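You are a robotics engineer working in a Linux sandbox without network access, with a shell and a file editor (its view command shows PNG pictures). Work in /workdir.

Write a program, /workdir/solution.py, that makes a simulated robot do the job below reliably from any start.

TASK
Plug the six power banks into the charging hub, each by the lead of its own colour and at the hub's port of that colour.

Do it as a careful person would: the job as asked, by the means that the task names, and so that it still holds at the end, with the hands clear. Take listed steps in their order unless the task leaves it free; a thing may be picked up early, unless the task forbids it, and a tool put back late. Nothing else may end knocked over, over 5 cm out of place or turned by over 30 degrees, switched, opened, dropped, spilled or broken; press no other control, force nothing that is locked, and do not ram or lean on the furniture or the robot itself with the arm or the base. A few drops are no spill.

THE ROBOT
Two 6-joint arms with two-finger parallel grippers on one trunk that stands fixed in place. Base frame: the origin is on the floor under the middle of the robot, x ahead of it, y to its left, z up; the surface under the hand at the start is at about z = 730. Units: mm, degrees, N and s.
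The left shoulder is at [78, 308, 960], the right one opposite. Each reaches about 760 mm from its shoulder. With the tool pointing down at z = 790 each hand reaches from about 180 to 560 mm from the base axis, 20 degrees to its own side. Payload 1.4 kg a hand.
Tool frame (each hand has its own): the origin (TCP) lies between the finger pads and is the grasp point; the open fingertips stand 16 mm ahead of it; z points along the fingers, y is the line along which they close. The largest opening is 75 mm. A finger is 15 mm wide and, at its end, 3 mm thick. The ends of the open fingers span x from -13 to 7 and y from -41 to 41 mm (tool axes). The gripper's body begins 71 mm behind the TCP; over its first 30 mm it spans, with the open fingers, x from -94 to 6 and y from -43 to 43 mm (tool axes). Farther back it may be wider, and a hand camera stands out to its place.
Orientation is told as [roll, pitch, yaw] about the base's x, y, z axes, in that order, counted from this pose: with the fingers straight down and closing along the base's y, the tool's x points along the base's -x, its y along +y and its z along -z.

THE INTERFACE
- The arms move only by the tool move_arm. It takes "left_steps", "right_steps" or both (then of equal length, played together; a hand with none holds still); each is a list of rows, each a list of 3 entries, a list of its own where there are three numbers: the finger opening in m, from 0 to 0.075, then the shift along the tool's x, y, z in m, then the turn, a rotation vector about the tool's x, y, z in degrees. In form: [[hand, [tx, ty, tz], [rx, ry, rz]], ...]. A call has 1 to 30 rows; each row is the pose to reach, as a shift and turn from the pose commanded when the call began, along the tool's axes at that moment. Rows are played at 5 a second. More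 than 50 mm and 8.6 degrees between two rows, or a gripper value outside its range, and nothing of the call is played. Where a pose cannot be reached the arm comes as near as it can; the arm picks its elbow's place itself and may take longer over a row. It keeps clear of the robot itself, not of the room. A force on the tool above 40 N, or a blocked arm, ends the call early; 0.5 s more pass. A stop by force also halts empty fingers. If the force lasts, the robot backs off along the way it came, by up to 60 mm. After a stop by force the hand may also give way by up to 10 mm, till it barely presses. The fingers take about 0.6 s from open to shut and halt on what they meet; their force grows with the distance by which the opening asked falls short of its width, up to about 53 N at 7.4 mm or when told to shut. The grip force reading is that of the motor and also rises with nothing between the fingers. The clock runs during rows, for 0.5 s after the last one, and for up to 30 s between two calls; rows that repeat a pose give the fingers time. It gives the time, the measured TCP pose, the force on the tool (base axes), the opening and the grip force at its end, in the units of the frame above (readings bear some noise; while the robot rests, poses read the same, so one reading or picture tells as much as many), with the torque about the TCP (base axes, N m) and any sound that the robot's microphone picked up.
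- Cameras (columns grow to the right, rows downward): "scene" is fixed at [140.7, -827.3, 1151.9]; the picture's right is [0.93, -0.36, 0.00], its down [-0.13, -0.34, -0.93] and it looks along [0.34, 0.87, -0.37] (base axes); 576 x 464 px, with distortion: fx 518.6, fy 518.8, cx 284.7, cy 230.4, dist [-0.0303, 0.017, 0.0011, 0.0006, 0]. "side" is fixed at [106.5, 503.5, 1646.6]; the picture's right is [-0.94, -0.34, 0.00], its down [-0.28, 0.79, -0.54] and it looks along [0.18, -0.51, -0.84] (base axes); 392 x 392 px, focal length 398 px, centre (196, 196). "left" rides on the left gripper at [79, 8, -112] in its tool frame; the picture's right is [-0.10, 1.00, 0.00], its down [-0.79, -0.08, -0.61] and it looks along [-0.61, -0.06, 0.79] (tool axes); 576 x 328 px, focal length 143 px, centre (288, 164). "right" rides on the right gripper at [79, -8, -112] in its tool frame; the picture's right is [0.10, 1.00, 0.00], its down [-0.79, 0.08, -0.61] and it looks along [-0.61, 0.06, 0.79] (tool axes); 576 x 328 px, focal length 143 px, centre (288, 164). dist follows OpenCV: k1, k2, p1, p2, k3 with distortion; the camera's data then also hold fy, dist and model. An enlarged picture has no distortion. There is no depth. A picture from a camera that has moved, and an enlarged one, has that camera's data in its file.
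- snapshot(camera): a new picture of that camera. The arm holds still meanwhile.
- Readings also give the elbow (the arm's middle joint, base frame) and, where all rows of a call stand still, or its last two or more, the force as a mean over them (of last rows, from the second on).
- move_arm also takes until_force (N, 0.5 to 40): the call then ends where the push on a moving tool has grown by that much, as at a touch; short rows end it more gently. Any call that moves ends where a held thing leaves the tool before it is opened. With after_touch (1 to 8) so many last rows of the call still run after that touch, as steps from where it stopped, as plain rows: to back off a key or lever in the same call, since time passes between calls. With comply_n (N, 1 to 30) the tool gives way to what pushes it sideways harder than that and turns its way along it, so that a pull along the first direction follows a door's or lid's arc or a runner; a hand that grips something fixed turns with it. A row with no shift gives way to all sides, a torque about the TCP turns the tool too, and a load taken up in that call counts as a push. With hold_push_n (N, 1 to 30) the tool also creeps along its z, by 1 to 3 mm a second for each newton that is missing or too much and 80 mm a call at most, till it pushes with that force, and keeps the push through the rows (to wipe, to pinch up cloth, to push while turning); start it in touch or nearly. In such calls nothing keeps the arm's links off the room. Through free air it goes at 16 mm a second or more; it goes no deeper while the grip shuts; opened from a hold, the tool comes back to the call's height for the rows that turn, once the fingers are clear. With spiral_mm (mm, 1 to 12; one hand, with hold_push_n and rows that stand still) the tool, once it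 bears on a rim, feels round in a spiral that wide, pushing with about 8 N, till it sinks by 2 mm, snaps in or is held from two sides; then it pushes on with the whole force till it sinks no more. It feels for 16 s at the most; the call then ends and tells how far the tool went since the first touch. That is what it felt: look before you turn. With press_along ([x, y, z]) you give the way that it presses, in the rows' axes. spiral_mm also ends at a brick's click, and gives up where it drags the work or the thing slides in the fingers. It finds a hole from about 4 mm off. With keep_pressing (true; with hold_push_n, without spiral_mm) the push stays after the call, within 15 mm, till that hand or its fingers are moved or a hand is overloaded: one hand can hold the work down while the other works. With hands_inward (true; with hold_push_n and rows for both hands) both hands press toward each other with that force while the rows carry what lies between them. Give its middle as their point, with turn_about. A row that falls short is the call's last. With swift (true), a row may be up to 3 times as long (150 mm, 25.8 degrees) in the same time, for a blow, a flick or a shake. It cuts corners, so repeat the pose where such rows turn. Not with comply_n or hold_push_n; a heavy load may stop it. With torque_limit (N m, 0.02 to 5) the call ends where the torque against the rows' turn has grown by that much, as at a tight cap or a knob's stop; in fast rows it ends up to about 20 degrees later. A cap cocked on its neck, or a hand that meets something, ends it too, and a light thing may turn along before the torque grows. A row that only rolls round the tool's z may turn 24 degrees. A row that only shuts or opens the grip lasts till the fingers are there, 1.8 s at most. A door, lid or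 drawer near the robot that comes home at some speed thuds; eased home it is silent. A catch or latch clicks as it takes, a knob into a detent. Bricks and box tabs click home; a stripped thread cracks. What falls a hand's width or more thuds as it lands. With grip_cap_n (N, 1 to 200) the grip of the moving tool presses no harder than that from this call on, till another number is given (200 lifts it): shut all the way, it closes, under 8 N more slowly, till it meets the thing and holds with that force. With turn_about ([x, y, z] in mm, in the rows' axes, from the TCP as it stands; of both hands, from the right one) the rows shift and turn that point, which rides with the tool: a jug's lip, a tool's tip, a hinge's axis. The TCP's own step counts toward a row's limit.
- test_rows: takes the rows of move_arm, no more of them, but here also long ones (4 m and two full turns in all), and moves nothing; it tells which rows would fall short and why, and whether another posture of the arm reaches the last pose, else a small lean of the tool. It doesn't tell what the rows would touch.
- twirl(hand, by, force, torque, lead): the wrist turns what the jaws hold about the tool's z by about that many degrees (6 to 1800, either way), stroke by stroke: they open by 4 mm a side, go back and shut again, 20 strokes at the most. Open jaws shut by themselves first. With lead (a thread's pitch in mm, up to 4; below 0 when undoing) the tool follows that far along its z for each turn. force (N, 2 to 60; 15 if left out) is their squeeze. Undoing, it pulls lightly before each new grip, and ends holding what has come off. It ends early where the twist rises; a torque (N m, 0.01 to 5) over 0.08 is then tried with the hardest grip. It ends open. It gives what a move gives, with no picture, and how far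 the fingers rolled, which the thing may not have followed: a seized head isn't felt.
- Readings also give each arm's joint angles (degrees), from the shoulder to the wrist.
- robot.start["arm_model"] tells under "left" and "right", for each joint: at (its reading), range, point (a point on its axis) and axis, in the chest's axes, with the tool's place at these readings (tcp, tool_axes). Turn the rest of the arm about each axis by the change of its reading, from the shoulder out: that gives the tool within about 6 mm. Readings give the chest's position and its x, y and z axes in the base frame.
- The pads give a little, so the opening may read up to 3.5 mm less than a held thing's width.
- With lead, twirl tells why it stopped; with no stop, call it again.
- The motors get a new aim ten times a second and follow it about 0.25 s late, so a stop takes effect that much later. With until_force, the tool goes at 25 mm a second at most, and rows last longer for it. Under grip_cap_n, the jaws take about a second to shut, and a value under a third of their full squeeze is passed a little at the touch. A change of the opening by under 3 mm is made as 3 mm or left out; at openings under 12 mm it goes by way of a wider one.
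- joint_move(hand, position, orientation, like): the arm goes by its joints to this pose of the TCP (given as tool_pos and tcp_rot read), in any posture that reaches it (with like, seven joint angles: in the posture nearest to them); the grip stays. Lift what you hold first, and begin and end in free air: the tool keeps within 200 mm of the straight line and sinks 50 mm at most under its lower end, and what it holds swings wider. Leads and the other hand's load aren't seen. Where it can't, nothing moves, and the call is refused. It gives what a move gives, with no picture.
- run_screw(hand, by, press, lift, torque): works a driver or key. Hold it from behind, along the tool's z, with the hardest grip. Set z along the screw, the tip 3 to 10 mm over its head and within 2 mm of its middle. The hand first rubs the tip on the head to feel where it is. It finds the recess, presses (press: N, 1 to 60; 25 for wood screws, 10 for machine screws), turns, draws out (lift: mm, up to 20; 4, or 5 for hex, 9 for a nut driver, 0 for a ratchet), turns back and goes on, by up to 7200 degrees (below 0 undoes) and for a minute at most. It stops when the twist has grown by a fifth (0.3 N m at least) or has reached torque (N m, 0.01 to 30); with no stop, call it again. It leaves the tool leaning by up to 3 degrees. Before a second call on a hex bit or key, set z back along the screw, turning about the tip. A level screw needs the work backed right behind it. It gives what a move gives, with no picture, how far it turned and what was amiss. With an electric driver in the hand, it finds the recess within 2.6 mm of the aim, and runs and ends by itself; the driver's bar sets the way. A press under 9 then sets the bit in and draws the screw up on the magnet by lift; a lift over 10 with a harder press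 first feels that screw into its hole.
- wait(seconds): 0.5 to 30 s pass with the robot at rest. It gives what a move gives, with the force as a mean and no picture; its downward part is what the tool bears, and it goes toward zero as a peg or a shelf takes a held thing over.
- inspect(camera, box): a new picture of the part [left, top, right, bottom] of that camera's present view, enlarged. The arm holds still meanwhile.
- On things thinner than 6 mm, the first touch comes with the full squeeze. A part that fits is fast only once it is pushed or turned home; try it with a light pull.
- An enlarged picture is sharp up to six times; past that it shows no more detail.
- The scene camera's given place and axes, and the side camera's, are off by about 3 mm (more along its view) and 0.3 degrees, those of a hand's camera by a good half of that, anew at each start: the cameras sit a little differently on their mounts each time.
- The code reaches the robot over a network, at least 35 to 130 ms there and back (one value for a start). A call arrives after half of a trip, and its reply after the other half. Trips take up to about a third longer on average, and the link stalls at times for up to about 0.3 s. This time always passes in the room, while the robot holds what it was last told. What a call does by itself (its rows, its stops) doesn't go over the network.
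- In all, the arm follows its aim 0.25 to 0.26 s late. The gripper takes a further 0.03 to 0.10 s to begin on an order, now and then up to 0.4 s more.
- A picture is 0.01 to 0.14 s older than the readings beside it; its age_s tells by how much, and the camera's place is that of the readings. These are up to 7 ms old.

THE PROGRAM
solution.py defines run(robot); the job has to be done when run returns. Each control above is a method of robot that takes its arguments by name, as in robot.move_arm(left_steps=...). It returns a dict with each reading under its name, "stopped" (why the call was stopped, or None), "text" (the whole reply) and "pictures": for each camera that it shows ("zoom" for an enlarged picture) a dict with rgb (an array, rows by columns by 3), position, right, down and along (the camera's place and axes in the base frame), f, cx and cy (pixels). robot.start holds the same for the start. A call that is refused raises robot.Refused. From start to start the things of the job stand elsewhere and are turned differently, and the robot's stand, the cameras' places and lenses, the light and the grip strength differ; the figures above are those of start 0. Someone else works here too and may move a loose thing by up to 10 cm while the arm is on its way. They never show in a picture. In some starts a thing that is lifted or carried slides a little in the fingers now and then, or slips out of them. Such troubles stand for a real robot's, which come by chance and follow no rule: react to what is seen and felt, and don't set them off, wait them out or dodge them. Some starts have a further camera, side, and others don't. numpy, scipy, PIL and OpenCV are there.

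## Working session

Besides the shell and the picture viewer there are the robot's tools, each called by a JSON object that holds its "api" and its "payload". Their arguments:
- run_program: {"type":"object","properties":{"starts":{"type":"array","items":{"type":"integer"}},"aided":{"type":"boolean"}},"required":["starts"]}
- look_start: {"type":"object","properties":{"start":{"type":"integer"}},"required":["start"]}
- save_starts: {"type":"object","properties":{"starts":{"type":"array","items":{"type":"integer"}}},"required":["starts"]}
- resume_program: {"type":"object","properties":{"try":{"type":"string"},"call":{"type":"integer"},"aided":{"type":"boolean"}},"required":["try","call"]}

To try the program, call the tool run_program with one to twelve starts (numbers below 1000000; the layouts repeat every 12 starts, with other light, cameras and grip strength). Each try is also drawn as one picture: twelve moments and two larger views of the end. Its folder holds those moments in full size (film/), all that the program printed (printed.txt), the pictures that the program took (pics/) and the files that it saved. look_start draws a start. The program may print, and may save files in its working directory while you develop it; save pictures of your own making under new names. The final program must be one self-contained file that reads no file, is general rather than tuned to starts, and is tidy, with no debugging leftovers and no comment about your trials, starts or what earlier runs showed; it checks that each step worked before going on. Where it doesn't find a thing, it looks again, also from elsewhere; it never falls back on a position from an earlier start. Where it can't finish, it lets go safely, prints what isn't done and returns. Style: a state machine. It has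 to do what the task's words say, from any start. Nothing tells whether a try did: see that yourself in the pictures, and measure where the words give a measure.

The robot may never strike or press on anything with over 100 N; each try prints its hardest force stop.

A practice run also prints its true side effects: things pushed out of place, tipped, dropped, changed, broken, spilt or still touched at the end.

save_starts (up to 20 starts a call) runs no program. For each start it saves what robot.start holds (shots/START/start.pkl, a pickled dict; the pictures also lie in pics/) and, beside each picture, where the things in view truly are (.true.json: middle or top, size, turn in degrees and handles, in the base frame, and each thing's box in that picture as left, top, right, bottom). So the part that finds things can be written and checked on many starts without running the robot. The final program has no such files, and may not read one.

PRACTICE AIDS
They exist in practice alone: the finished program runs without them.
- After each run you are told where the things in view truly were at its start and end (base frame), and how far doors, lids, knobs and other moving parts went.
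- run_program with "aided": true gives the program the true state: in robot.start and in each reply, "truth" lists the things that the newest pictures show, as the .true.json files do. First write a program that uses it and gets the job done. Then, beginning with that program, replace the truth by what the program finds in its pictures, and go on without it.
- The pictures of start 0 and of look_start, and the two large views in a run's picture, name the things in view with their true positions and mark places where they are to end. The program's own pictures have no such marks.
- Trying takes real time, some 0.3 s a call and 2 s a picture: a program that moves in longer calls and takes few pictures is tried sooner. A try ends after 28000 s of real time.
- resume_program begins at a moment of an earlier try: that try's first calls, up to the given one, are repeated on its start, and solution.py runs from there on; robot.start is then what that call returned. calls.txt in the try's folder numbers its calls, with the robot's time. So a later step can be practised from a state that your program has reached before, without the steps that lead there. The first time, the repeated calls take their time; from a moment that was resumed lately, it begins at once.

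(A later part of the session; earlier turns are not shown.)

```bash
cd /workdir && cat src/c_things.py src/d_arm.py src/e_survey.py
```

```text
# ---------------------------------------------------------------- the things
# The station's frame has its origin on the table under the middle of the hub's front, x into the hub, z up.

PORT_HEIGHT = 33.0
LEAD_LENGTH = 440.0
LEG = 222.0  # a loose lead lies as a U; this far its plugs are from the bend
HUB_PORTS = (2.5 - np.arange(6)) * 36.0
BANK_PORTS = np.array([265.0, 220.0, 175.0, -175.0, -220.0, -265.0])
LABELS = np.array([[0, y, 11.8] for y in HUB_PORTS] + [[15.0, y, 54.85] for y in HUB_PORTS])
FURNITURE = [rounded_box([-1, -114, 0], [110, 114, 56], 0)] + [
    rounded_box([-4, y - 71, 0], [110, y + 71, 46], 0) for y in (220, -220)]


class Shape:
    """A kind of plug. Its frame lies in the middle of its body, with x toward the metal tip."""

    def __init__(self, name, size, shell, force):
        self.name, self.half, self.seated, self.force = name, np.array(size) / 2, shell - 0.5, force
        self.tip = np.array([size[0] / 2 + shell, 0, 0])
        self.body = rounded_box(-self.half, self.half, 2.2)
        self.bounds = rounded_box(-self.half - [10, 0, 0], self.half + [shell, 0, 0], 0)


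LARGE = Shape('large', (25.7, 15.9, 8.9), 9.0, 22)
SMALL = Shape('small', (23.8, 12.35, 8.0), 6.5, 21)


def hub_parts(colours):
    parts = []
    for y, colour in zip(HUB_PORTS, colours):
        parts.append(Part(rounded_box([0, y - 12, 5.45], [0, y + 12, 18.2], 3.8), colour))
        parts.append(Part(rounded_box([5.65, y - 12, 54.85], [24.3, y + 12, 54.85], 3.9), colour))
        parts.append(Part(rounded_box([0, y - 6.93, PORT_HEIGHT - 3.27], [0, y + 6.93, PORT_HEIGHT + 3.27], 0), None))
    return parts


def bank_parts(colour, T):
    """The port and the body of a bank. T is the level pose under the middle of its front."""
    port = rounded_box([0, -5.35, PORT_HEIGHT - 2.55], [0, 5.35, PORT_HEIGHT + 2.55], 0)
    return [Part(carry(T, port), colour, hole=True),
            Part(carry(T, rounded_box([0, -11.85, 21.3], [94.5, 11.85, 44.6], 3.0)), colour,
                 shown=lambda points: (points[:, 2] > 34) | (points[:, 0] < T[0, 3] + 1.5))]


def match_labels(view):
    """Lays the hub's two rows of labels onto the patches of a view.

    Gives a score, the camera's pose that goes with it, and for each label that is seen its colour and pixel.
    """
    patches = view.patches()
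    best = (0, None, {})
    if len(patches) < 6:
        return best
    colours, pixels = (np.array(column) for column in zip(*patches))
    spots = view.on_level(pixels, LABELS[0, 2])
    for a, b in np.ndindex(len(spots), len(spots)):
        line = spots[a] - spots[b]
        if line[1] <= 1.5 * abs(line[0]) or colours[a] == colours[b]:
            continue
        facing = euler(yaw=np.degrees(np.arctan2(line[0], line[1])))
        for apart in range(2, 6):
            stretch = (HUB_PORTS[0] - HUB_PORTS[apart]) / norm(line)
            for first in range(6 - apart if 0.8 < stretch < 1.25 else 0):
                T = pose(LABELS[first] + facing @ (view.T[:3, 3] - spots[a]) * stretch, facing @ view.T[:3, :3])
                off = norm(view.project(LABELS, T)[:, None] - pixels, axis=2) * norm(LABELS[first] - T[:3, 3]) / view.f
                nearest, hit = off.argmin(1), off.min(1) < 8
                same = (colours[nearest[:6]] == colours[nearest[6:]])[hit[:6] & hit[6:]]
                score = hit.sum() + same.sum() - 3 * (~same).sum() - off.min(1)[hit].mean() / 8
                if score > best[0]:
                    best = (score, T, {k: patches[nearest[k]] for k in np.flatnonzero(hit)})
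    return best


# ---------------------------------------------------------------- the arms

STIFFNESS = np.radians([80, 80, 80, 10, 10, 10])  # N m for each degree that a joint lags its aim
OPEN = 75.0
FULL_SQUEEZE = 200
TABLE_LEVEL = 730.0
TRUNK_EDGE = np.array([160.0, 845.0])  # x and z of the upper front edge of the plate that the arms stand on
CORNER = np.array([7.0, 0, 16])  # the lowest place of the fingertips, with the tool tilted forward


def fingers(opening):
    """Points on each of the two fingers, in the tool's frame."""
    up = np.arange(0, 88, 4.0)
    thickness = np.interp(up, [0, 27, 60, 87], [2.5, 8.5, 21, 26])
    one = np.concatenate([np.stack([7 - deep * (14 + 0.9 * up), opening / 2 + out * thickness, 16 - up], 1)
                          for deep in (0, 0.5, 1) for out in (0, 1)])
    return [one, one * [1, -1, 1]]


class Trouble(Exception):
    """A step that did not work."""


class Arm:
    """One arm. Its poses are true ones in the station's frame: the readings, corrected by the joints' offsets."""

    def __init__(self, robot, side):
        start = robot.start
        self.robot, self.side, self.sign = robot, side, 1 if side == 'left' else -1
        self.chain = Chain(start['arm_model'][side], pose(start['chest position'], np.transpose(start['chest axes'])))
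        self.station = pose([0, 0, TABLE_LEVEL])
        self.offsets = self.usual_offsets = np.zeros(6)
        self.opening, self.sounds = OPEN, set()
        self.take(start)
        self.aim = self.read
        picture = start['pictures'][side]
        self.cast = colour_cast(picture['rgb'])
        self.lens = View(picture, self.cast)
        self.mount = inv(self.read) @ self.lens.read

    def take(self, reply):
        self.read = pose(reply[self.side + '_tool_pos'], euler(*reply[self.side + '_tcp_rot'])) @ tool((0, 0, 0), 0)
        self.q = self.chain.solve(self.read, np.array(reply[self.side + '_joint angles'])[Chain.JOINTS])[0]
        self.gap = reply[self.side + '_finger_gap']
        self.stopped = reply['stopped']
        self.listen(reply)

    def listen(self, reply):
        self.sounds |= {sound for sound in ('snap', 'pop') if sound in reply.get('heard', '')}

    def correction(self, q, offsets=None):
        """Turns a pose that is read at the joint angles q into the true one."""
        offsets = self.offsets if offsets is None else offsets
        return inv(self.station) @ self.chain.forward(q + offsets) @ inv(self.chain.forward(q))

    def where(self):
        return self.correction(self.q) @ self.read

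    def fingertips(self):
        return carry(self.where(), CORNER)

    def joints(self, T):
        return self.chain.solve(self.station @ T, self.q + self.offsets)[0] - self.offsets

    def reserve(self, T, bend=48):
        """How far the joints stay from their limits and the hand from the trunk; below 0 the pose is out of reach.

        The elbow has to be bent that much, as a stretched arm is hard to place.
        """
        goal = self.station @ T
        swing = self.sign * np.degrees(np.arctan2(*(self.chain.points[0] - goal[:3, 3])[1::-1] * [1, -1]))
        q, miss = self.chain.solve(goal, np.array([swing, 40, 90, 30, 90, 0.0]))
        q = q - self.usual_offsets
        bulges = carry(self.chain.forward(q), [self.mount[:3, 3], (0, 35, -85), (0, -35, -85), (-70, 0, -80), (0, 0, 0)])
        clear = norm(np.maximum(bulges[:, ::2] - TRUNK_EDGE, 0), axis=1).min() - 42
        return -miss if miss > 0.5 else min(abs(q[:, None] - self.chain.limits).min() - 8, q[2] - bend, clear)

    def spans(self, places):
        """Which of these places on the table are near enough to the shoulder to be worth a try."""
        return norm(places - carry(inv(self.station), self.chain.points[0])[:2], axis=1) < 570

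    def within_reach(self, T):
        """That pose, drawn toward the middle of the arm's range till the arm reaches it."""
        easy = carry(inv(self.station), [380, self.sign * 280, 900])
        for _ in range(40):
            if self.reserve(T) >= 0:
                break
            T = pose((easy - T[:3, 3]) * [1, 1, 0] * 0.06) @ T
        return T

    def leaning(self, T):
        """That pose, with the fingers turned away from the shoulder as far as the wrist needs at that height."""
        away = (T[:3, 3] - carry(inv(self.station), self.chain.points[0])) * [1, 1, 0]
        lean = np.interp(T[2, 3], [90, 280, 400], [0, 25, 42]) * np.cross(away, [0, 0, 1]) / norm(away)
        return pose(T[:3, 3], turn(lean) @ T[:3, :3])

    def room(self, T, opening, solids):
        """How near the hand would come to the boxes around these solids."""
        camera = self.mount[:3, 3] + np.mgrid[-1:2, -1:2, -1:2].reshape(3, -1).T * 18
        points = carry(T, np.concatenate(fingers(opening) + [camera]))
        return min(norm(points - np.clip(points, solid.min(0), solid.max(0)), axis=1).min() for solid in solids)

    def rows(self, aims):
        steps = [inv(self.aim) @ aim for aim in aims]
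        rows = [[self.opening / 1000, (step[:3, 3] / 1000).tolist(), turn_of(step).tolist()] for step in steps]
        return {self.side + '_steps': rows}

    def can_go(self, *goals):
        """Asks the robot whether the arm would get through these poses."""
        reply = self.robot.test_rows(**self.rows([self.chain.forward(self.joints(T)) for T in goals]))
        return 'fall short' not in reply['text']

    def play(self, aims, may_stall=False, **options):
        """Commands these poses (as they would be read), one to a row where the step allows it."""
        while aims:
            aims = [row for start, goal in zip([self.aim] + aims, aims) for row in self.line(start, goal, 45)]
            now, aims = aims[:30], aims[30:]
            reply = self.robot.move_arm(**self.rows(now), **options)
            self.take(reply)
            self.aim = self.read if self.stopped else now[-1]
            if self.stopped and not (may_stall and 'blocked' in self.stopped):
                raise Trouble(f'the {self.side} arm was stopped: {self.stopped}')
            if 'out of reach' in reply['text']:
                dbg('   SHORT', [l for l in reply['text'].split('\n') if 'out of reach' in l][0][50:], self.read[:3, 3], angles(self.read @ tool((0, 0, 0), 0)))  #D
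                self.settle()

    def settle(self):
        """Commands the pose that the arm is at. A row that falls short leaves the commanded pose unknown."""
        self.aim = self.read
        goal = self.station @ self.within_reach(inv(self.station) @ self.read)
        self.take(self.robot.joint_move(hand=self.side, position=goal[:3, 3].tolist(), like=np.insert(self.q, 2, 0).tolist(),
                                        orientation=angles(goal @ tool((0, 0, 0), 0)).tolist()))
        self.aim = self.read if self.stopped else goal

    def line(self, start, goal, pace):
        count = int(np.ceil(max(norm(goal[:3, 3] - start[:3, 3]) / pace, norm(turn_of(goal @ inv(start))) / 7.5, 0.1)))
        return [between(start, goal, k / count) for k in range(1, count + 1)]

    def move(self, *goals, pace=35.0, lead=0.0, rest=1):
        """Goes through the goals in straight lines, pace mm to a row. The joints aim past them by lead."""
        aims = [self.aim]
        for goal in goals:
            aims += self.line(aims[-1], self.chain.forward(self.joints(goal) + lead), pace)
        self.play(aims[1:] + aims[-1:] * rest)

    def lead_for(self, force, point):
        """How far the joints must aim past their place for the point to push with that force."""
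        _, axes, points = self.chain.links(self.q + self.offsets)
        return np.cross(axes, carry(self.station, point) - points) @ (self.station[:3, :3] @ force) / 1000 / STIFFNESS

    def register(self, view, parts, reaches=(5, 3, 1.5, 0.7), least=60):
        """Refines the joints' offsets for this posture by the parts of the station that the view shows.

        Their outlines are sought where they are expected, and where their colours are. There they must fit far better.
        """
        def camera(offsets):
            return self.correction(view.q, offsets) @ view.read

        def fitted(start):
            fit = Fit([view], parts, lambda x, _: view.T @ inv(camera(start + x)), np.full(6, 0.5), reaches)
            return fit.matched, start + fit.x

        matched, offsets = fitted(self.offsets)
        places, pixels = drift(view, parts)
        if len(places) > 10:
            change = least_squares(lambda x: np.r_[(view.project(places, camera(self.offsets + x)) - pixels).mean(0), x],
                                   np.zeros(6), max_nfev=4).x
            more, others = fitted(self.offsets + change)
            if more > 1.25 * matched + 10:
                matched, offsets = more, others
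        if matched >= least:
            self.offsets, view.T = offsets, camera(offsets)
        return matched >= least

    def grip(self, opening, squeeze=FULL_SQUEEZE):
        self.opening = opening
        self.play([self.aim] * (3 if squeeze == FULL_SQUEEZE else 8), grip_cap_n=squeeze)

    def look(self, target, zoom):
        size = np.array(self.lens.kind.shape[::-1])
        box = np.round(size / zoom)
        corner = np.clip(np.round(self.lens.project(target, self.where() @ self.mount) - box / 2), 0, size - box)
        reply = self.robot.inspect(camera=self.side, box=np.r_[corner, corner + box].astype(int).tolist())
        self.listen(reply)
        view = View(reply['pictures']['zoom'], self.cast)
        view.q, view.T = self.q, self.correction(self.q) @ view.read
        view.fingers = [carry(inv(self.mount), finger) for finger in fingers(self.gap)]
        return view


class Station:
    """Finds the hub and the banks, and by them the offsets of the arms' joints."""

    def __init__(self, arms):
        self.arms = arms
        self.sightings = []
        self.hub_colours = None
        self.bank_ports = {}

    def parts(self, outs=None):
        """The parts of the hub and of the banks. outs tells for a bank's colour how far it is out of its rack."""
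        return hub_parts(self.hub_colours) + [part for colour, slot in self.bank_ports.items() for part
                                              in bank_parts(colour, pose([-(outs or {}).get(colour, 0), slot, 0]))]

    def sight(self, arm, view):
        """Finds the hub in a view, and keeps the place of its labels there for the calibration."""
        score, T, labels = match_labels(view)
        colours = self.hub_colours or [labels.get(k, labels.get(k + 6, [None]))[0] for k in range(6)]
        missing = set(range(6)) - set(colours)
        if score < 6 or len(missing) > 1 or len(missing) != colours.count(None):
            return False
        colours = [missing.pop() if colour is None else int(colour) for colour in colours]
        marks, pixels = LABELS[list(labels)], np.array([pixel for _, pixel in labels.values()])

        def swung(x):
            return pose(x[:3] + T[:3, 3], turn(x[3:]) @ T[:3, :3])

        T = view.T = swung(least_squares(lambda x: np.r_[(view.project(marks, swung(x)) - pixels).ravel(), x / 10],
                                         np.zeros(6), loss='soft_l1').x)
        fit = Fit([view], hub_parts(colours), lambda x, _: T @ inv(swung(x)), [4, 4, 4, 1, 1, 1], (3, 2, 1, 0.7))
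        if fit.matched < 250:
            return False
        view.T = swung(fit.x)
        if self.hub_colours is None:
            self.hub_colours = colours
            rough = view.read @ inv(view.T)
            for each in self.arms:
                each.station = pose([*rough[:2, 3], each.station[2, 3]], euler(yaw=angles(rough)[2]))
        self.sightings.append((arm, view, marks, view.project(marks)))
        self.calibrate()
        return True

    def calibrate(self):
        def misfit(x):
            for arm, offsets in zip(self.arms, x[4:].reshape(2, 6)):
                arm.station = pose(x[:3], euler(yaw=x[3]))
                arm.offsets = arm.usual_offsets = offsets
            seen = [(view.project(marks, arm.correction(view.q) @ view.read) - pixels).ravel() * 200 / view.f
                    for arm, view, marks, pixels in self.sightings]
            return np.concatenate(seen + [x[4:] / 2, [(x[2] - TABLE_LEVEL) / 3]])

        left, right = self.arms
        guess = np.r_[left.station[:3, 3], angles(left.station)[2], left.usual_offsets, right.usual_offsets]
        misfit(least_squares(misfit, guess, loss='soft_l1').x)

    def sight_banks(self, view):
        """Finds the banks in a view. Each one that shows gives the place of the port of its colour."""
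        for slot in BANK_PORTS:
            kinds = view.kinds_at([[(0, slot + y, z) for y in (-8, -4, 0, 4, 8)] for z in (26, 39, 42)])
            votes = np.bincount(kinds[kinds >= 0], minlength=len(COLOURS))
            colour = int(votes.argmax())
            if votes.max() >= 9 and colour not in self.bank_ports:
                fit = Fit([view], bank_parts(colour, pose([0, slot, 0])), lambda x, _: pose(x), [2, 2, 1], (4, 2, 1, 0.7))
                if fit.matched >= 30:
                    self.bank_ports[colour] = slot

    def drawn_out(self, views, colour):
        """How far these views show a bank drawn out of its rack, which a pull on its lead does."""
        def fitted(view, out):
            start = pose([-out, self.bank_ports[colour], 0])
            fit = Fit([view], bank_parts(colour, start), lambda x, _: start @ pose(x[:3], euler(yaw=x[3])) @ inv(start),
                      [3, 1.5, 0.7, 1], (3, 1.5, 0.7, 0.7))
            return fit.matched - out / 3, out - fit.x[0]

        found = [max(fitted(view, out) for out in range(0, 51, 5)) for view in views]
        dbg('  bank', COLOURS[colour], np.array(found).ravel())  #D
        out = np.median([out for matched, out in found if matched >= 15] or [0])
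        return out if out > 3 else 0.0
```

```bash
cd /workdir && cat src/f_plugs.py src/g_grasp.py
```

```text
# ---------------------------------------------------------------- plugs on the table

UP = np.array([0, 0, 1.0])
ABOUT = pose(axes=euler(yaw=180))
EITHER_WAY = pose(), ABOUT
STEP = 4.0
SHOWN = 0.45  # the share of its outline by which a plug counts as seen


def turning(line):
    """By how many degrees a course turns to the left in all."""
    return wrap(np.diff(yaw_of(np.diff(line, axis=0)))).sum()


class Plan:
    """The table as seen from straight above, one mm to a cell: the colour of what lies on it.

    What the view hides is filled in from an earlier plan. plugged are the colours of leads with an end in a port.
    """
    LOW, HIGH = np.array([-400, -420]), np.array([0, 400])

    def __init__(self, view, solids, plugged=(), earlier=None):
        x, y = np.mgrid[self.LOW[0]:self.HIGH[0], self.LOW[1]:self.HIGH[1]]
        self.view = view
        self.kind = self.seen = view.kinds_at(np.stack([x, y, np.full_like(x, 4)], -1), solids)
        if earlier:
            self.kind = np.where(self.seen == UNSEEN, earlier.kind, self.seen)
        self.plugged = np.isin(self.kind, plugged)
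        self.raised = self.plugged * np.interp(x, [-110, -60], [0, 1]).astype(np.float32)

    def at(self, points, layer=None):
        cells = np.clip(np.round(points[..., :2] - self.LOW).astype(int), 0, self.HIGH - self.LOW - 1)
        return (self.kind if layer is None else layer)[cells[..., 0], cells[..., 1]]

    def crowding(self, colour):
        """For each cell, how much the other leads would be in the way of taking a plug of that colour there."""
        others = (self.kind != colour) * (0.5 * (self.kind >= 0) + 0.5 * self.plugged + self.raised)
        others = np.where(self.kind == UNSEEN, 0.08, others)
        return 20 * (cv2.blur(others, (45, 49)) + cv2.blur(others, (21, 35)))

    def lumps(self, colour):
        """Places where that colour is wider than a cable, but narrower than a cloth."""
        mask = (self.seen == colour).astype(np.float32)
        seen = cv2.blur((self.seen != UNSEEN).astype(np.float32), (61, 61))
        density = cv2.GaussianBlur(mask, (0, 0), 3.5) * (cv2.blur(mask, (61, 61)) < 0.42 * seen)
        for _ in range(12):
            cell = np.unravel_index(density.argmax(), density.shape)
            if density[cell] < 0.68:
                return
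            cv2.circle(density, (int(cell[1]), int(cell[0])), 15, 0, -1)
            yield self.LOW + cell

    def strands(self, colour):
        """Level poses along the cable of that colour, where it runs singly and straight."""
        own = np.argwhere(self.kind == colour) + self.LOW
        found = []
        for near in KDTree(own).query_ball_point(own[np.unique(own // 7, axis=0, return_index=True)[1]], 11):
            if 45 < len(near) < 135:
                (thin, long), axes = np.linalg.eigh(np.cov(own[near].T))
                if thin < 3.4 and long > 26:
                    found.append(pose([*own[near].mean(0), 0], euler(yaw=wrap(yaw_of(axes[:, 1]), 180))))
        return found

    def follow(self, colour, start):
        """Follows the cable of that colour from a level pose backward, also under other cables.

        Gives a place for every step of its course, as far as it shows.
        """
        worth = cv2.GaussianBlur((self.kind == colour) - 1.0 * (self.kind == BARE), (0, 0), 1) - 0.1
        bends = np.arange(-24, 25, 6)
        paths, yaws, scores, peaks = start[None, None, :3, 3], angles(start)[2:] + 180, np.zeros(1), np.zeros(1)
        best = 0, paths[0]
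        while len(paths) and paths.shape[1] < LEAD_LENGTH / STEP:
            parents, bend = np.repeat(np.arange(len(paths)), len(bends)), np.tile(bends, len(paths))
            yaws = yaws[parents] + bend
            places = paths[parents, -1] + STEP * heading(yaws)
            scores = scores[parents] + self.at(places, worth) - (bend / 26) ** 2
            peaks = np.maximum(peaks[parents], scores)
            order = np.flatnonzero(scores > peaks - 4)
            order = order[np.argsort(-scores[order])]
            cell = (places[order, 0] // 2 * 1000 + places[order, 1] // 2) * 100 + yaws[order] % 360 // 12
            keep = order[np.sort(np.unique(cell, return_index=True)[1])[:800]]
            paths = np.concatenate([paths[parents[keep]], places[keep, None]], 1)
            yaws, scores, peaks = yaws[keep], scores[keep], peaks[keep]
            if len(keep) and scores[0] > best[0]:
                best = scores[0], paths[0]
        return best[1]

    def covers(self, colour, line):
        """The steps of a cable's course at which another cable lies on it, each with that cable's colour."""
        found = {}
        for i, (a, b) in enumerate(zip(line, line[1:])):
            frame = pose(a, euler(yaw=yaw_of(b - a)))
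            around = self.at(cells(frame, (-12, 12), (-12, 12))[2])
            for kinds in self.at(cells(frame, (0, STEP - 1), (-3, 3))[2]):
                others = kinds[(kinds >= 0) & (kinds != colour)]
                if len(others) >= 3 and (kinds == colour).sum() <= 1:
                    other = np.bincount(others).argmax()
                    if (around == other).sum() > 45:
                        found[i] = other
        return found

    def course(self, colour):
        """The longest stretch of the cable of that colour that can be followed."""
        strands = self.strands(colour)
        return max((np.r_[self.follow(colour, spot @ ABOUT)[:0:-1], self.follow(colour, spot)]
                    for spot in strands[::len(strands) // 8 + 1]),
                   key=lambda line: (self.at(line) == colour).sum(), default=np.zeros((0, 3)))

    def best_lay(self, colour, shape, middle):
        """The pose near middle at which a plug of that shape explains the colours best, and its score."""
        length, width = shape.half[:2]
        along = np.linspace(-length + 2, length - 2, 7)
        body = [(u, v) for u in along for v in np.linspace(-width + 1.2, width - 1.2, 4)]
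        beside = [(u, v) for u in along for v in (-width - 3.5, width + 3.5)]
        beside += [(-length - u, v) for u in (5, 8) for v in (-6, 6)]
        ahead = [(length + u, v) for u in (5, 7, 9) for v in (-3, 0, 3)]
        cable = [(-length - u, 0) for u in (3, 5, 7, 9, 11, 13)]
        groups = ((body, 1.0), (beside, -0.7), (ahead, -0.4), (cable, 0.4))
        points = np.concatenate([group for group, _ in groups])
        weights = np.concatenate([np.full(len(group), weight / len(group)) for group, weight in groups])
        yaws = np.arange(-180, 180, 7.5)
        turned = points @ turn(np.outer(yaws, [0, 0, 1]))[:, :2, :2].transpose(0, 2, 1)
        places = middle + np.mgrid[-9:10:1.5, -9:10:1.5].reshape(2, -1).T
        kinds = self.at(places[:, None, None] + turned, self.seen)
        scores = np.where(kinds == colour, 1.0, np.where(kinds == BARE, 0.0, 0.4)) @ weights
        place, yaw = np.unravel_index(scores.argmax(), scores.shape)
        return pose([*places[place], shape.half[2]], euler(yaw=yaws[yaw])), scores.max()

    def plugs(self, colour):
        """The plugs of that colour, surest first."""
        found = []
        for middle in self.lumps(colour):
            for shape in (LARGE, SMALL):
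                T, score = self.best_lay(colour, shape, middle)
                if score > 0.8:
                    plug = Plug(colour, shape, T)
                    plug.T, share = plug.fit(self.view, T, UP, [3, 3, 6, 4, 3, 8], (3, 2, 1.2, 0.8), faint=0.25)
                    plug.trust, plug.plan = share + score / 2, self
                    found.append(plug)
        kept = []
        for plug in sorted(found, key=lambda plug: -plug.trust):
            if plug.trust > 0.9 and all(norm(plug.T[:3, 3] - other.T[:3, 3]) > 14 for other in kept):
                kept.append(plug)
        return kept


class Plug:
    def __init__(self, colour, shape, T, lying=True):
        self.colour, self.shape, self.T, self.lying, self.trust, self.plan = colour, shape, T, lying, 0.0, None

    def fit(self, view, start, known, spread, reaches, faint):
        """Fits a pose to the plug's outline, hardly moving it along the unit vector known.

        Gives the pose, and the share of the outline that was found.
        """
        def place(x, _=None):
            return pose(x[:3] - 0.9 * known * (known @ x[:3])) @ start @ pose(axes=turn(x[3:]))

        fit = Fit([view], [Part(self.shape.body, self.colour, faint=faint, buried=self.lying)], place, spread, reaches)
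        return place(fit.x), fit.share

    def contrast(self, view, T):
        """How much more of the plug's colour lies inside its outline than just outside."""
        tint = np.clip((view.layers(self.colour)[..., 3] - 0.04) / 0.08, 0, 1)
        corners = np.clip(view.project(carry(T, self.shape.body)), -2e3, 2e3).astype(np.int32)
        inside = cv2.fillConvexPoly(np.zeros(tint.shape, np.uint8), cv2.convexHull(corners), 1)
        size = 2 * round(2 * view.f / norm(T[:3, 3] - view.T[:3, 3])) + 1
        ring = cv2.dilate(inside, np.ones((size, size))) - inside
        shown = 1 - self.lying * view.foreign(self.colour)
        return cv2.mean(tint, inside * shown)[0] - cv2.mean(tint, ring * shown)[0]

    def search(self, view, shifts, pitches=(0,), rolls=(0,), freedom=1.0):
        """Measures the pose in a near view, trying it shifted and turned. Gives the share of the outline found.

        A lying plug's height, roll and pitch are as free as freedom says. A held plug keeps its distance.
        """
        ray = self.T[:3, 3] - view.T[:3, 3]
        known = (1 - freedom) * UP if self.lying else ray / norm(ray)
        found = []
        for shift, pitch, roll in product(shifts, pitches, rolls):
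            T, share = self.fit(view, self.T @ pose(shift, euler(roll, pitch)), known,
                                [4, 4, 4, 2 * freedom, 5 * freedom, 3], (4, 2.5, 1.5, 0.8, 0.5), faint=0.09)
            change = norm(T[:3, 3] - self.T[:3, 3]) + norm(turn_of(inv(self.T) @ T) * [0.2, 1, 1]) / 2
            found.append((share + self.contrast(view, T) - change / 80, share, T))
        _, share, T = max(found, key=lambda each: each[0])
        if share >= SHOWN:
            self.T = T
        return share


# ---------------------------------------------------------------- ways to take hold

TILTS = (30.0, 41.0)  # of the fingers on a plug; the second one is for a port at the limit of the arm's reach


def flat(T):
    """That pose, laid level on the table."""
    return pose([*T[:2, 3], 0], euler(yaw=angles(T)[2]))


def cells(T, along, across, step=1.0):
    """The cells of a rectangle in a level frame: their own two coordinates, and their places."""
    u, v = np.mgrid[along[0]:along[1] + step / 2:step, across[0]:across[1] + step / 2:step]
    return u, v, carry(T, np.stack([u, v, 0 * u], -1))


def clutter(plan, frame, opening, own):
    """How much fingers that come down at this frame would meet cables. own tells the places that are to be gripped."""
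    half = opening / 2
    u, v, places = cells(frame, (-14, 30), (-half - 10, half + 10))
    under = np.interp(abs(v) - half, [0, 4.5, 5], [1, 0.1, 0]) * np.interp(u, [-4, -3, 8, 16, 17], [0, 1, 1, 0.3, 0])
    return (~own(places) * ((plan.at(places) >= 0) * under / 10 + plan.at(places, plan.raised) / 16)).sum()


def astray(places):
    """How far these places lie outside the part of the table where a plug is easy to take."""
    return norm(places[..., :2] - np.clip(places[..., :2], [-215, -275], [-75, 275]), axis=-1)


class Grasp:
    """A way to take a plug. Its spot is where the fingertips shut, in the level frame of the plug.

    They come down sweep mm ahead of it and go back from there, which shoves other cables off the plug.
    Only a firm grasp, on the back of the body, is good for plugging in. The others serve to shift the plug.
    """

    def __init__(self, plug, spot=None, play=14.0, sweep=0.0, tilt=TILTS[0]):
        self.plug, self.sweep, self.tilt = plug, sweep, tilt
        self.firm = spot is None
        self.spot = pose([tilt / 4 - 2.5 - plug.shape.half[0], 0, 0]) if self.firm else spot
        self.width = 2 * plug.shape.half[1]
        self.opening = self.width + play

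    def frame(self, T=None):
        """The spot, at the level of the plug's underside, for the plug as it lies or at the pose T."""
        T = self.plug.T if T is None else T
        level = carry(T, self.spot[:3, 3])[2] - abs(T[2, 1:3]) @ self.plug.shape.half[1:]
        return pose(level * UP) @ flat(T) @ self.spot

    def tool_pose(self, height, ahead=0.0, T=None):
        pitch = np.clip(angles(self.plug.T if T is None else T)[1], -4, 16)
        return self.frame(T) @ tool([ahead, 0, height], self.tilt - self.firm * pitch) @ pose(-CORNER)

    def own(self, places):
        """Which of these places show the plug, or its cable right behind it."""
        plug, (u, v, _) = self.plug, np.moveaxis(carry(inv(flat(self.plug.T)), places), -1, 0)
        return (plug.plan.at(places) == plug.colour) & (u < plug.shape.half[0] + 4) & (abs(v) < plug.shape.half[1] + 3)

    def snag(self):
        """How far the plug must be drawn back to come out from under other cables."""
        tip, half = self.plug.shape.tip[0], self.plug.shape.half[1]
        start = min(self.spot[0, 3] + self.sweep + 4, tip + 12)
        u, _, places = cells(flat(self.plug.T), (start, tip + 12), (-half - 2, half + 2))
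        crossing = u[(self.plug.plan.at(places) >= 0) & ~self.own(places)]
        return tip + 15 - crossing.min() if len(crossing) > 8 else 0.0

    def shove(self):
        """How far the fingers would shove a lead that is plugged in."""
        plan, back = self.plug.plan, self.snag() + 5
        u, _, places = cells(self.frame(), (-back, self.sweep), (-self.opening / 2, self.opening / 2))
        met = u[plan.at(places, plan.plugged) & ~self.own(places)]
        return np.median(met) + back if len(met) > 20 else 0.0

    def clutter(self):
        return clutter(self.plug.plan, self.frame() @ pose([self.sweep, 0, 0]), self.opening, self.own)

    def cost(self):
        return (self.clutter() + 3 * (not self.firm) + 2 * (self.sweep > 0) + self.sweep / 25 + self.shove() / 6
                + (14 - self.opening + self.width) / 12 + (self.tilt > TILTS[0]))


def grasps(plug, tilt=TILTS[0]):
    """The ways to take a plug that lies on the table."""
    length = plug.shape.half[0]
    return ([Grasp(plug, play=play, sweep=sweep, tilt=tilt) for play in (14, 9) for sweep in range(0, 41, 5)]
            + [Grasp(plug, turned @ pose([-6, 0, 0]), play, tilt=0) for play in (14, 9) for turned in EITHER_WAY]
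            + [Grasp(plug, pose([along, 0, 0]) @ ABOUT, play) for play in (14, 9) for along in (length - 6, 9 - length)])


class Tug:
    """A way to draw a plug into the open by its cable: the level pose where that is pinched, and the way it is pulled."""
    OPENING, SQUEEZE = 18.0, 4

    def __init__(self, spot, way, landing, cost):
        self.spot, self.way, self.landing, self.cost = spot, way, landing, cost

    def tool_pose(self, height, frame=None):
        """Near the robot the fingers point a little back, which keeps the hand off the trunk."""
        frame = self.spot if frame is None else frame
        lean = np.interp(frame[0, 3], [-285, -215], [15, 0])
        tilt, roll = 8 - (lean + 8 * lean / 15) * frame[0, 0], np.clip(lean * frame[1, 0], -10, 10)
        return frame @ tool([0, 0, height + max(-tilt / 4, 0)], tilt, roll=roll) @ pose(-CORNER)

    def path(self, arm):
        """The tool poses from the pinch to the place where the cable is let go of, and the one above that."""
        steps = (12, 0.1), (12, 0.6), (12, 1), (3, 1), (80, 1)
        return [self.tool_pose(height, pose(share * self.way) @ self.spot) for height, share in steps]


class Hoist(Tug):
    """A way to lift a loose lead near its bend till it hangs free of the others, and to lay it on top of them.

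    bend is the level pose at the fingers with x into the bend, and berth is where that is laid.
    plugs are the places of its two plugs in that frame, once it is.
    """

    def __init__(self, spot, bend, plugs, covered, cost, berth=None):
        super().__init__(spot, None, None if berth is None else carry(berth, plugs[0]), cost)
        self.bend, self.plugs, self.covered, self.berth = bend, plugs, covered, berth

    def path(self, arm):
        """A lead that lay on it may ride up on a plug. To shed that, the plugs are set down and tipped over it."""
        short, long = np.sort(self.plugs[:, 0]) + 25
        goal, ahead = self.berth @ inv(self.bend) @ self.spot, self.berth[:3, 0]
        run = min(long + 15, (-45 - goal[0, 3]) / ahead[0])
        steps = [(height, self.spot) for height in (12, 90, 180, long + 25)]
        if self.covered and self.spot[0, 3] < -150:
            past = pose([80, 0, 0]) @ self.spot
            steps += [(short - 10, self.spot), (short - 70, past), (long + 45, past)]
        steps += [(long + 45, pose(run * ahead) @ goal)]
        for share in 1, 0.7, 0.35, 0.1, 0:
            steps.append((3 + (long + 15) * share ** 0.85, pose(run * share ** 1.2 * ahead) @ goal))
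        return [arm.leaning(self.tool_pose(height, frame)) for height, frame in steps + [(80, goal)]]


def pinches(plan, colour, line, steps):
    """For these steps along a cable: the level pose for the fingers, and how hard the cable is to pinch there."""
    for i in steps:
        spot = pose(line[i], euler(yaw=wrap(yaw_of(line[i - 2] - line[i + 2]), 180)))
        met = clutter(plan, spot, Tug.OPENING, lambda at: (plan.at(at) == colour) & (abs(carry(inv(spot), at)[..., 1]) < 5))
        yield i, spot, met + 5 * (plan.at(line[i]) != colour)


def hoists(plan, colour, line):
    """The ways to lift the lead that has this course, best first. It is still open where they lay it.

    It hangs straight from its bend, but a cable that lies on it close to the fingers would be carried along.
    """
    if len(line) < 45:
        return []
    apex = 10 + (norm(line[20:] - line[:-20], axis=1) + abs(np.arange(10, len(line) - 10) - 59) / 4).argmin()
    side = 1 if turning(line[max(apex - 30, 0):apex + 30]) > 0 else -1
    covers, found = np.array(list(plan.covers(colour, line))), []
    for i, spot, met in pinches(plan, colour, line, range(max(apex - 26, 2), min(apex + 27, len(line) - 2), 2)):
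        more = STEP * (i - apex)
        bend = pose(line[i], euler(yaw=yaw_of(line[i + 2] - line[i - 2]) + 90 * side))
        plugs = np.array([[LEG + more, 22 * side, 0], [LEG - more, -22 * side, 0]])
        cost = met + abs(more) / 20 + (14 - abs(covers - i).min(initial=14)) / 2.5
        found.append(Hoist(spot, bend, plugs, len(covers) > 0, cost))
    return sorted(found, key=lambda hoist: hoist.cost)


def tugs(plan, end):
    """The tugs that move the plug at the start of that end's line, best first. Each try asks for a longer one.

    No tug takes the fingers across a lead that is plugged in, draws its own lead tight, or shoves a plug ahead.
    """
    colour, line, other = end.colour, end.line, end.partner
    needed = STEP * end.hook + 40 if end.hook else 30 * min(end.moves, 5)
    crowding = plan.crowding(colour)
    fence = cv2.dilate((plan.plugged & (plan.kind != colour)).astype(np.uint8), np.ones((9, 9)))
    crossings = np.flatnonzero(plan.at(line, fence))
    fence = cv2.dilate(fence, np.ones((11, 11)))
    ways = np.array([length * heading(yaw) for yaw in range(0, 360, 15) for length in range(40, 201, 15)])
    found = []
    for i, spot, met in pinches(plan, colour, line, range(max(12, end.hook + 4), len(line) - 2, 2)):
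        place = line[i]
        pivot = crossings[crossings < i].max(initial=0)
        goals = place + ways
        reach = norm(goals - line[pivot], axis=1)
        gain = reach - STEP * (i - pivot)
        landings = (line[np.clip(gain // STEP, 0, pivot).astype(int)]
                    + (goals - line[pivot]) * (np.maximum(gain - STEP * pivot, 0) / np.maximum(reach, 1))[:, None])
        passed = np.linspace(place, goals, 30)
        good = (gain > 25) & (abs(goals[:, :2] + [175, 0]) < [115, 310]).all(1) & ~plan.at(passed, fence).any(0)
        for plug in [line[0]] + [other.place] * bool(other.plug and not other.seated):
            good &= norm(goals - plug, axis=1) > norm(place - plug) - 15
        if other.seated:
            good &= norm(goals - other.port, axis=1) < max(norm(place - other.port) + 12, LEAD_LENGTH - STEP * i - 50)
            good &= KDTree(line[max(i + 20, 70):]).query(passed)[0].min(0) > 15
        buckling = 2 * ((crossings > i) & (crossings < i + 25)).any()
        costs = (plan.at(landings, crowding) + astray(landings) / 6 + norm(ways, axis=1) / 80 - 4 * gain / norm(ways, axis=1)
                 + np.maximum(needed - gain, 0) / 10 + met + buckling + i / 60)
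        found += [Tug(spot, *each) for each in zip(ways[good], landings[good], costs[good])]
    return sorted(found, key=lambda tug: tug.cost)
```

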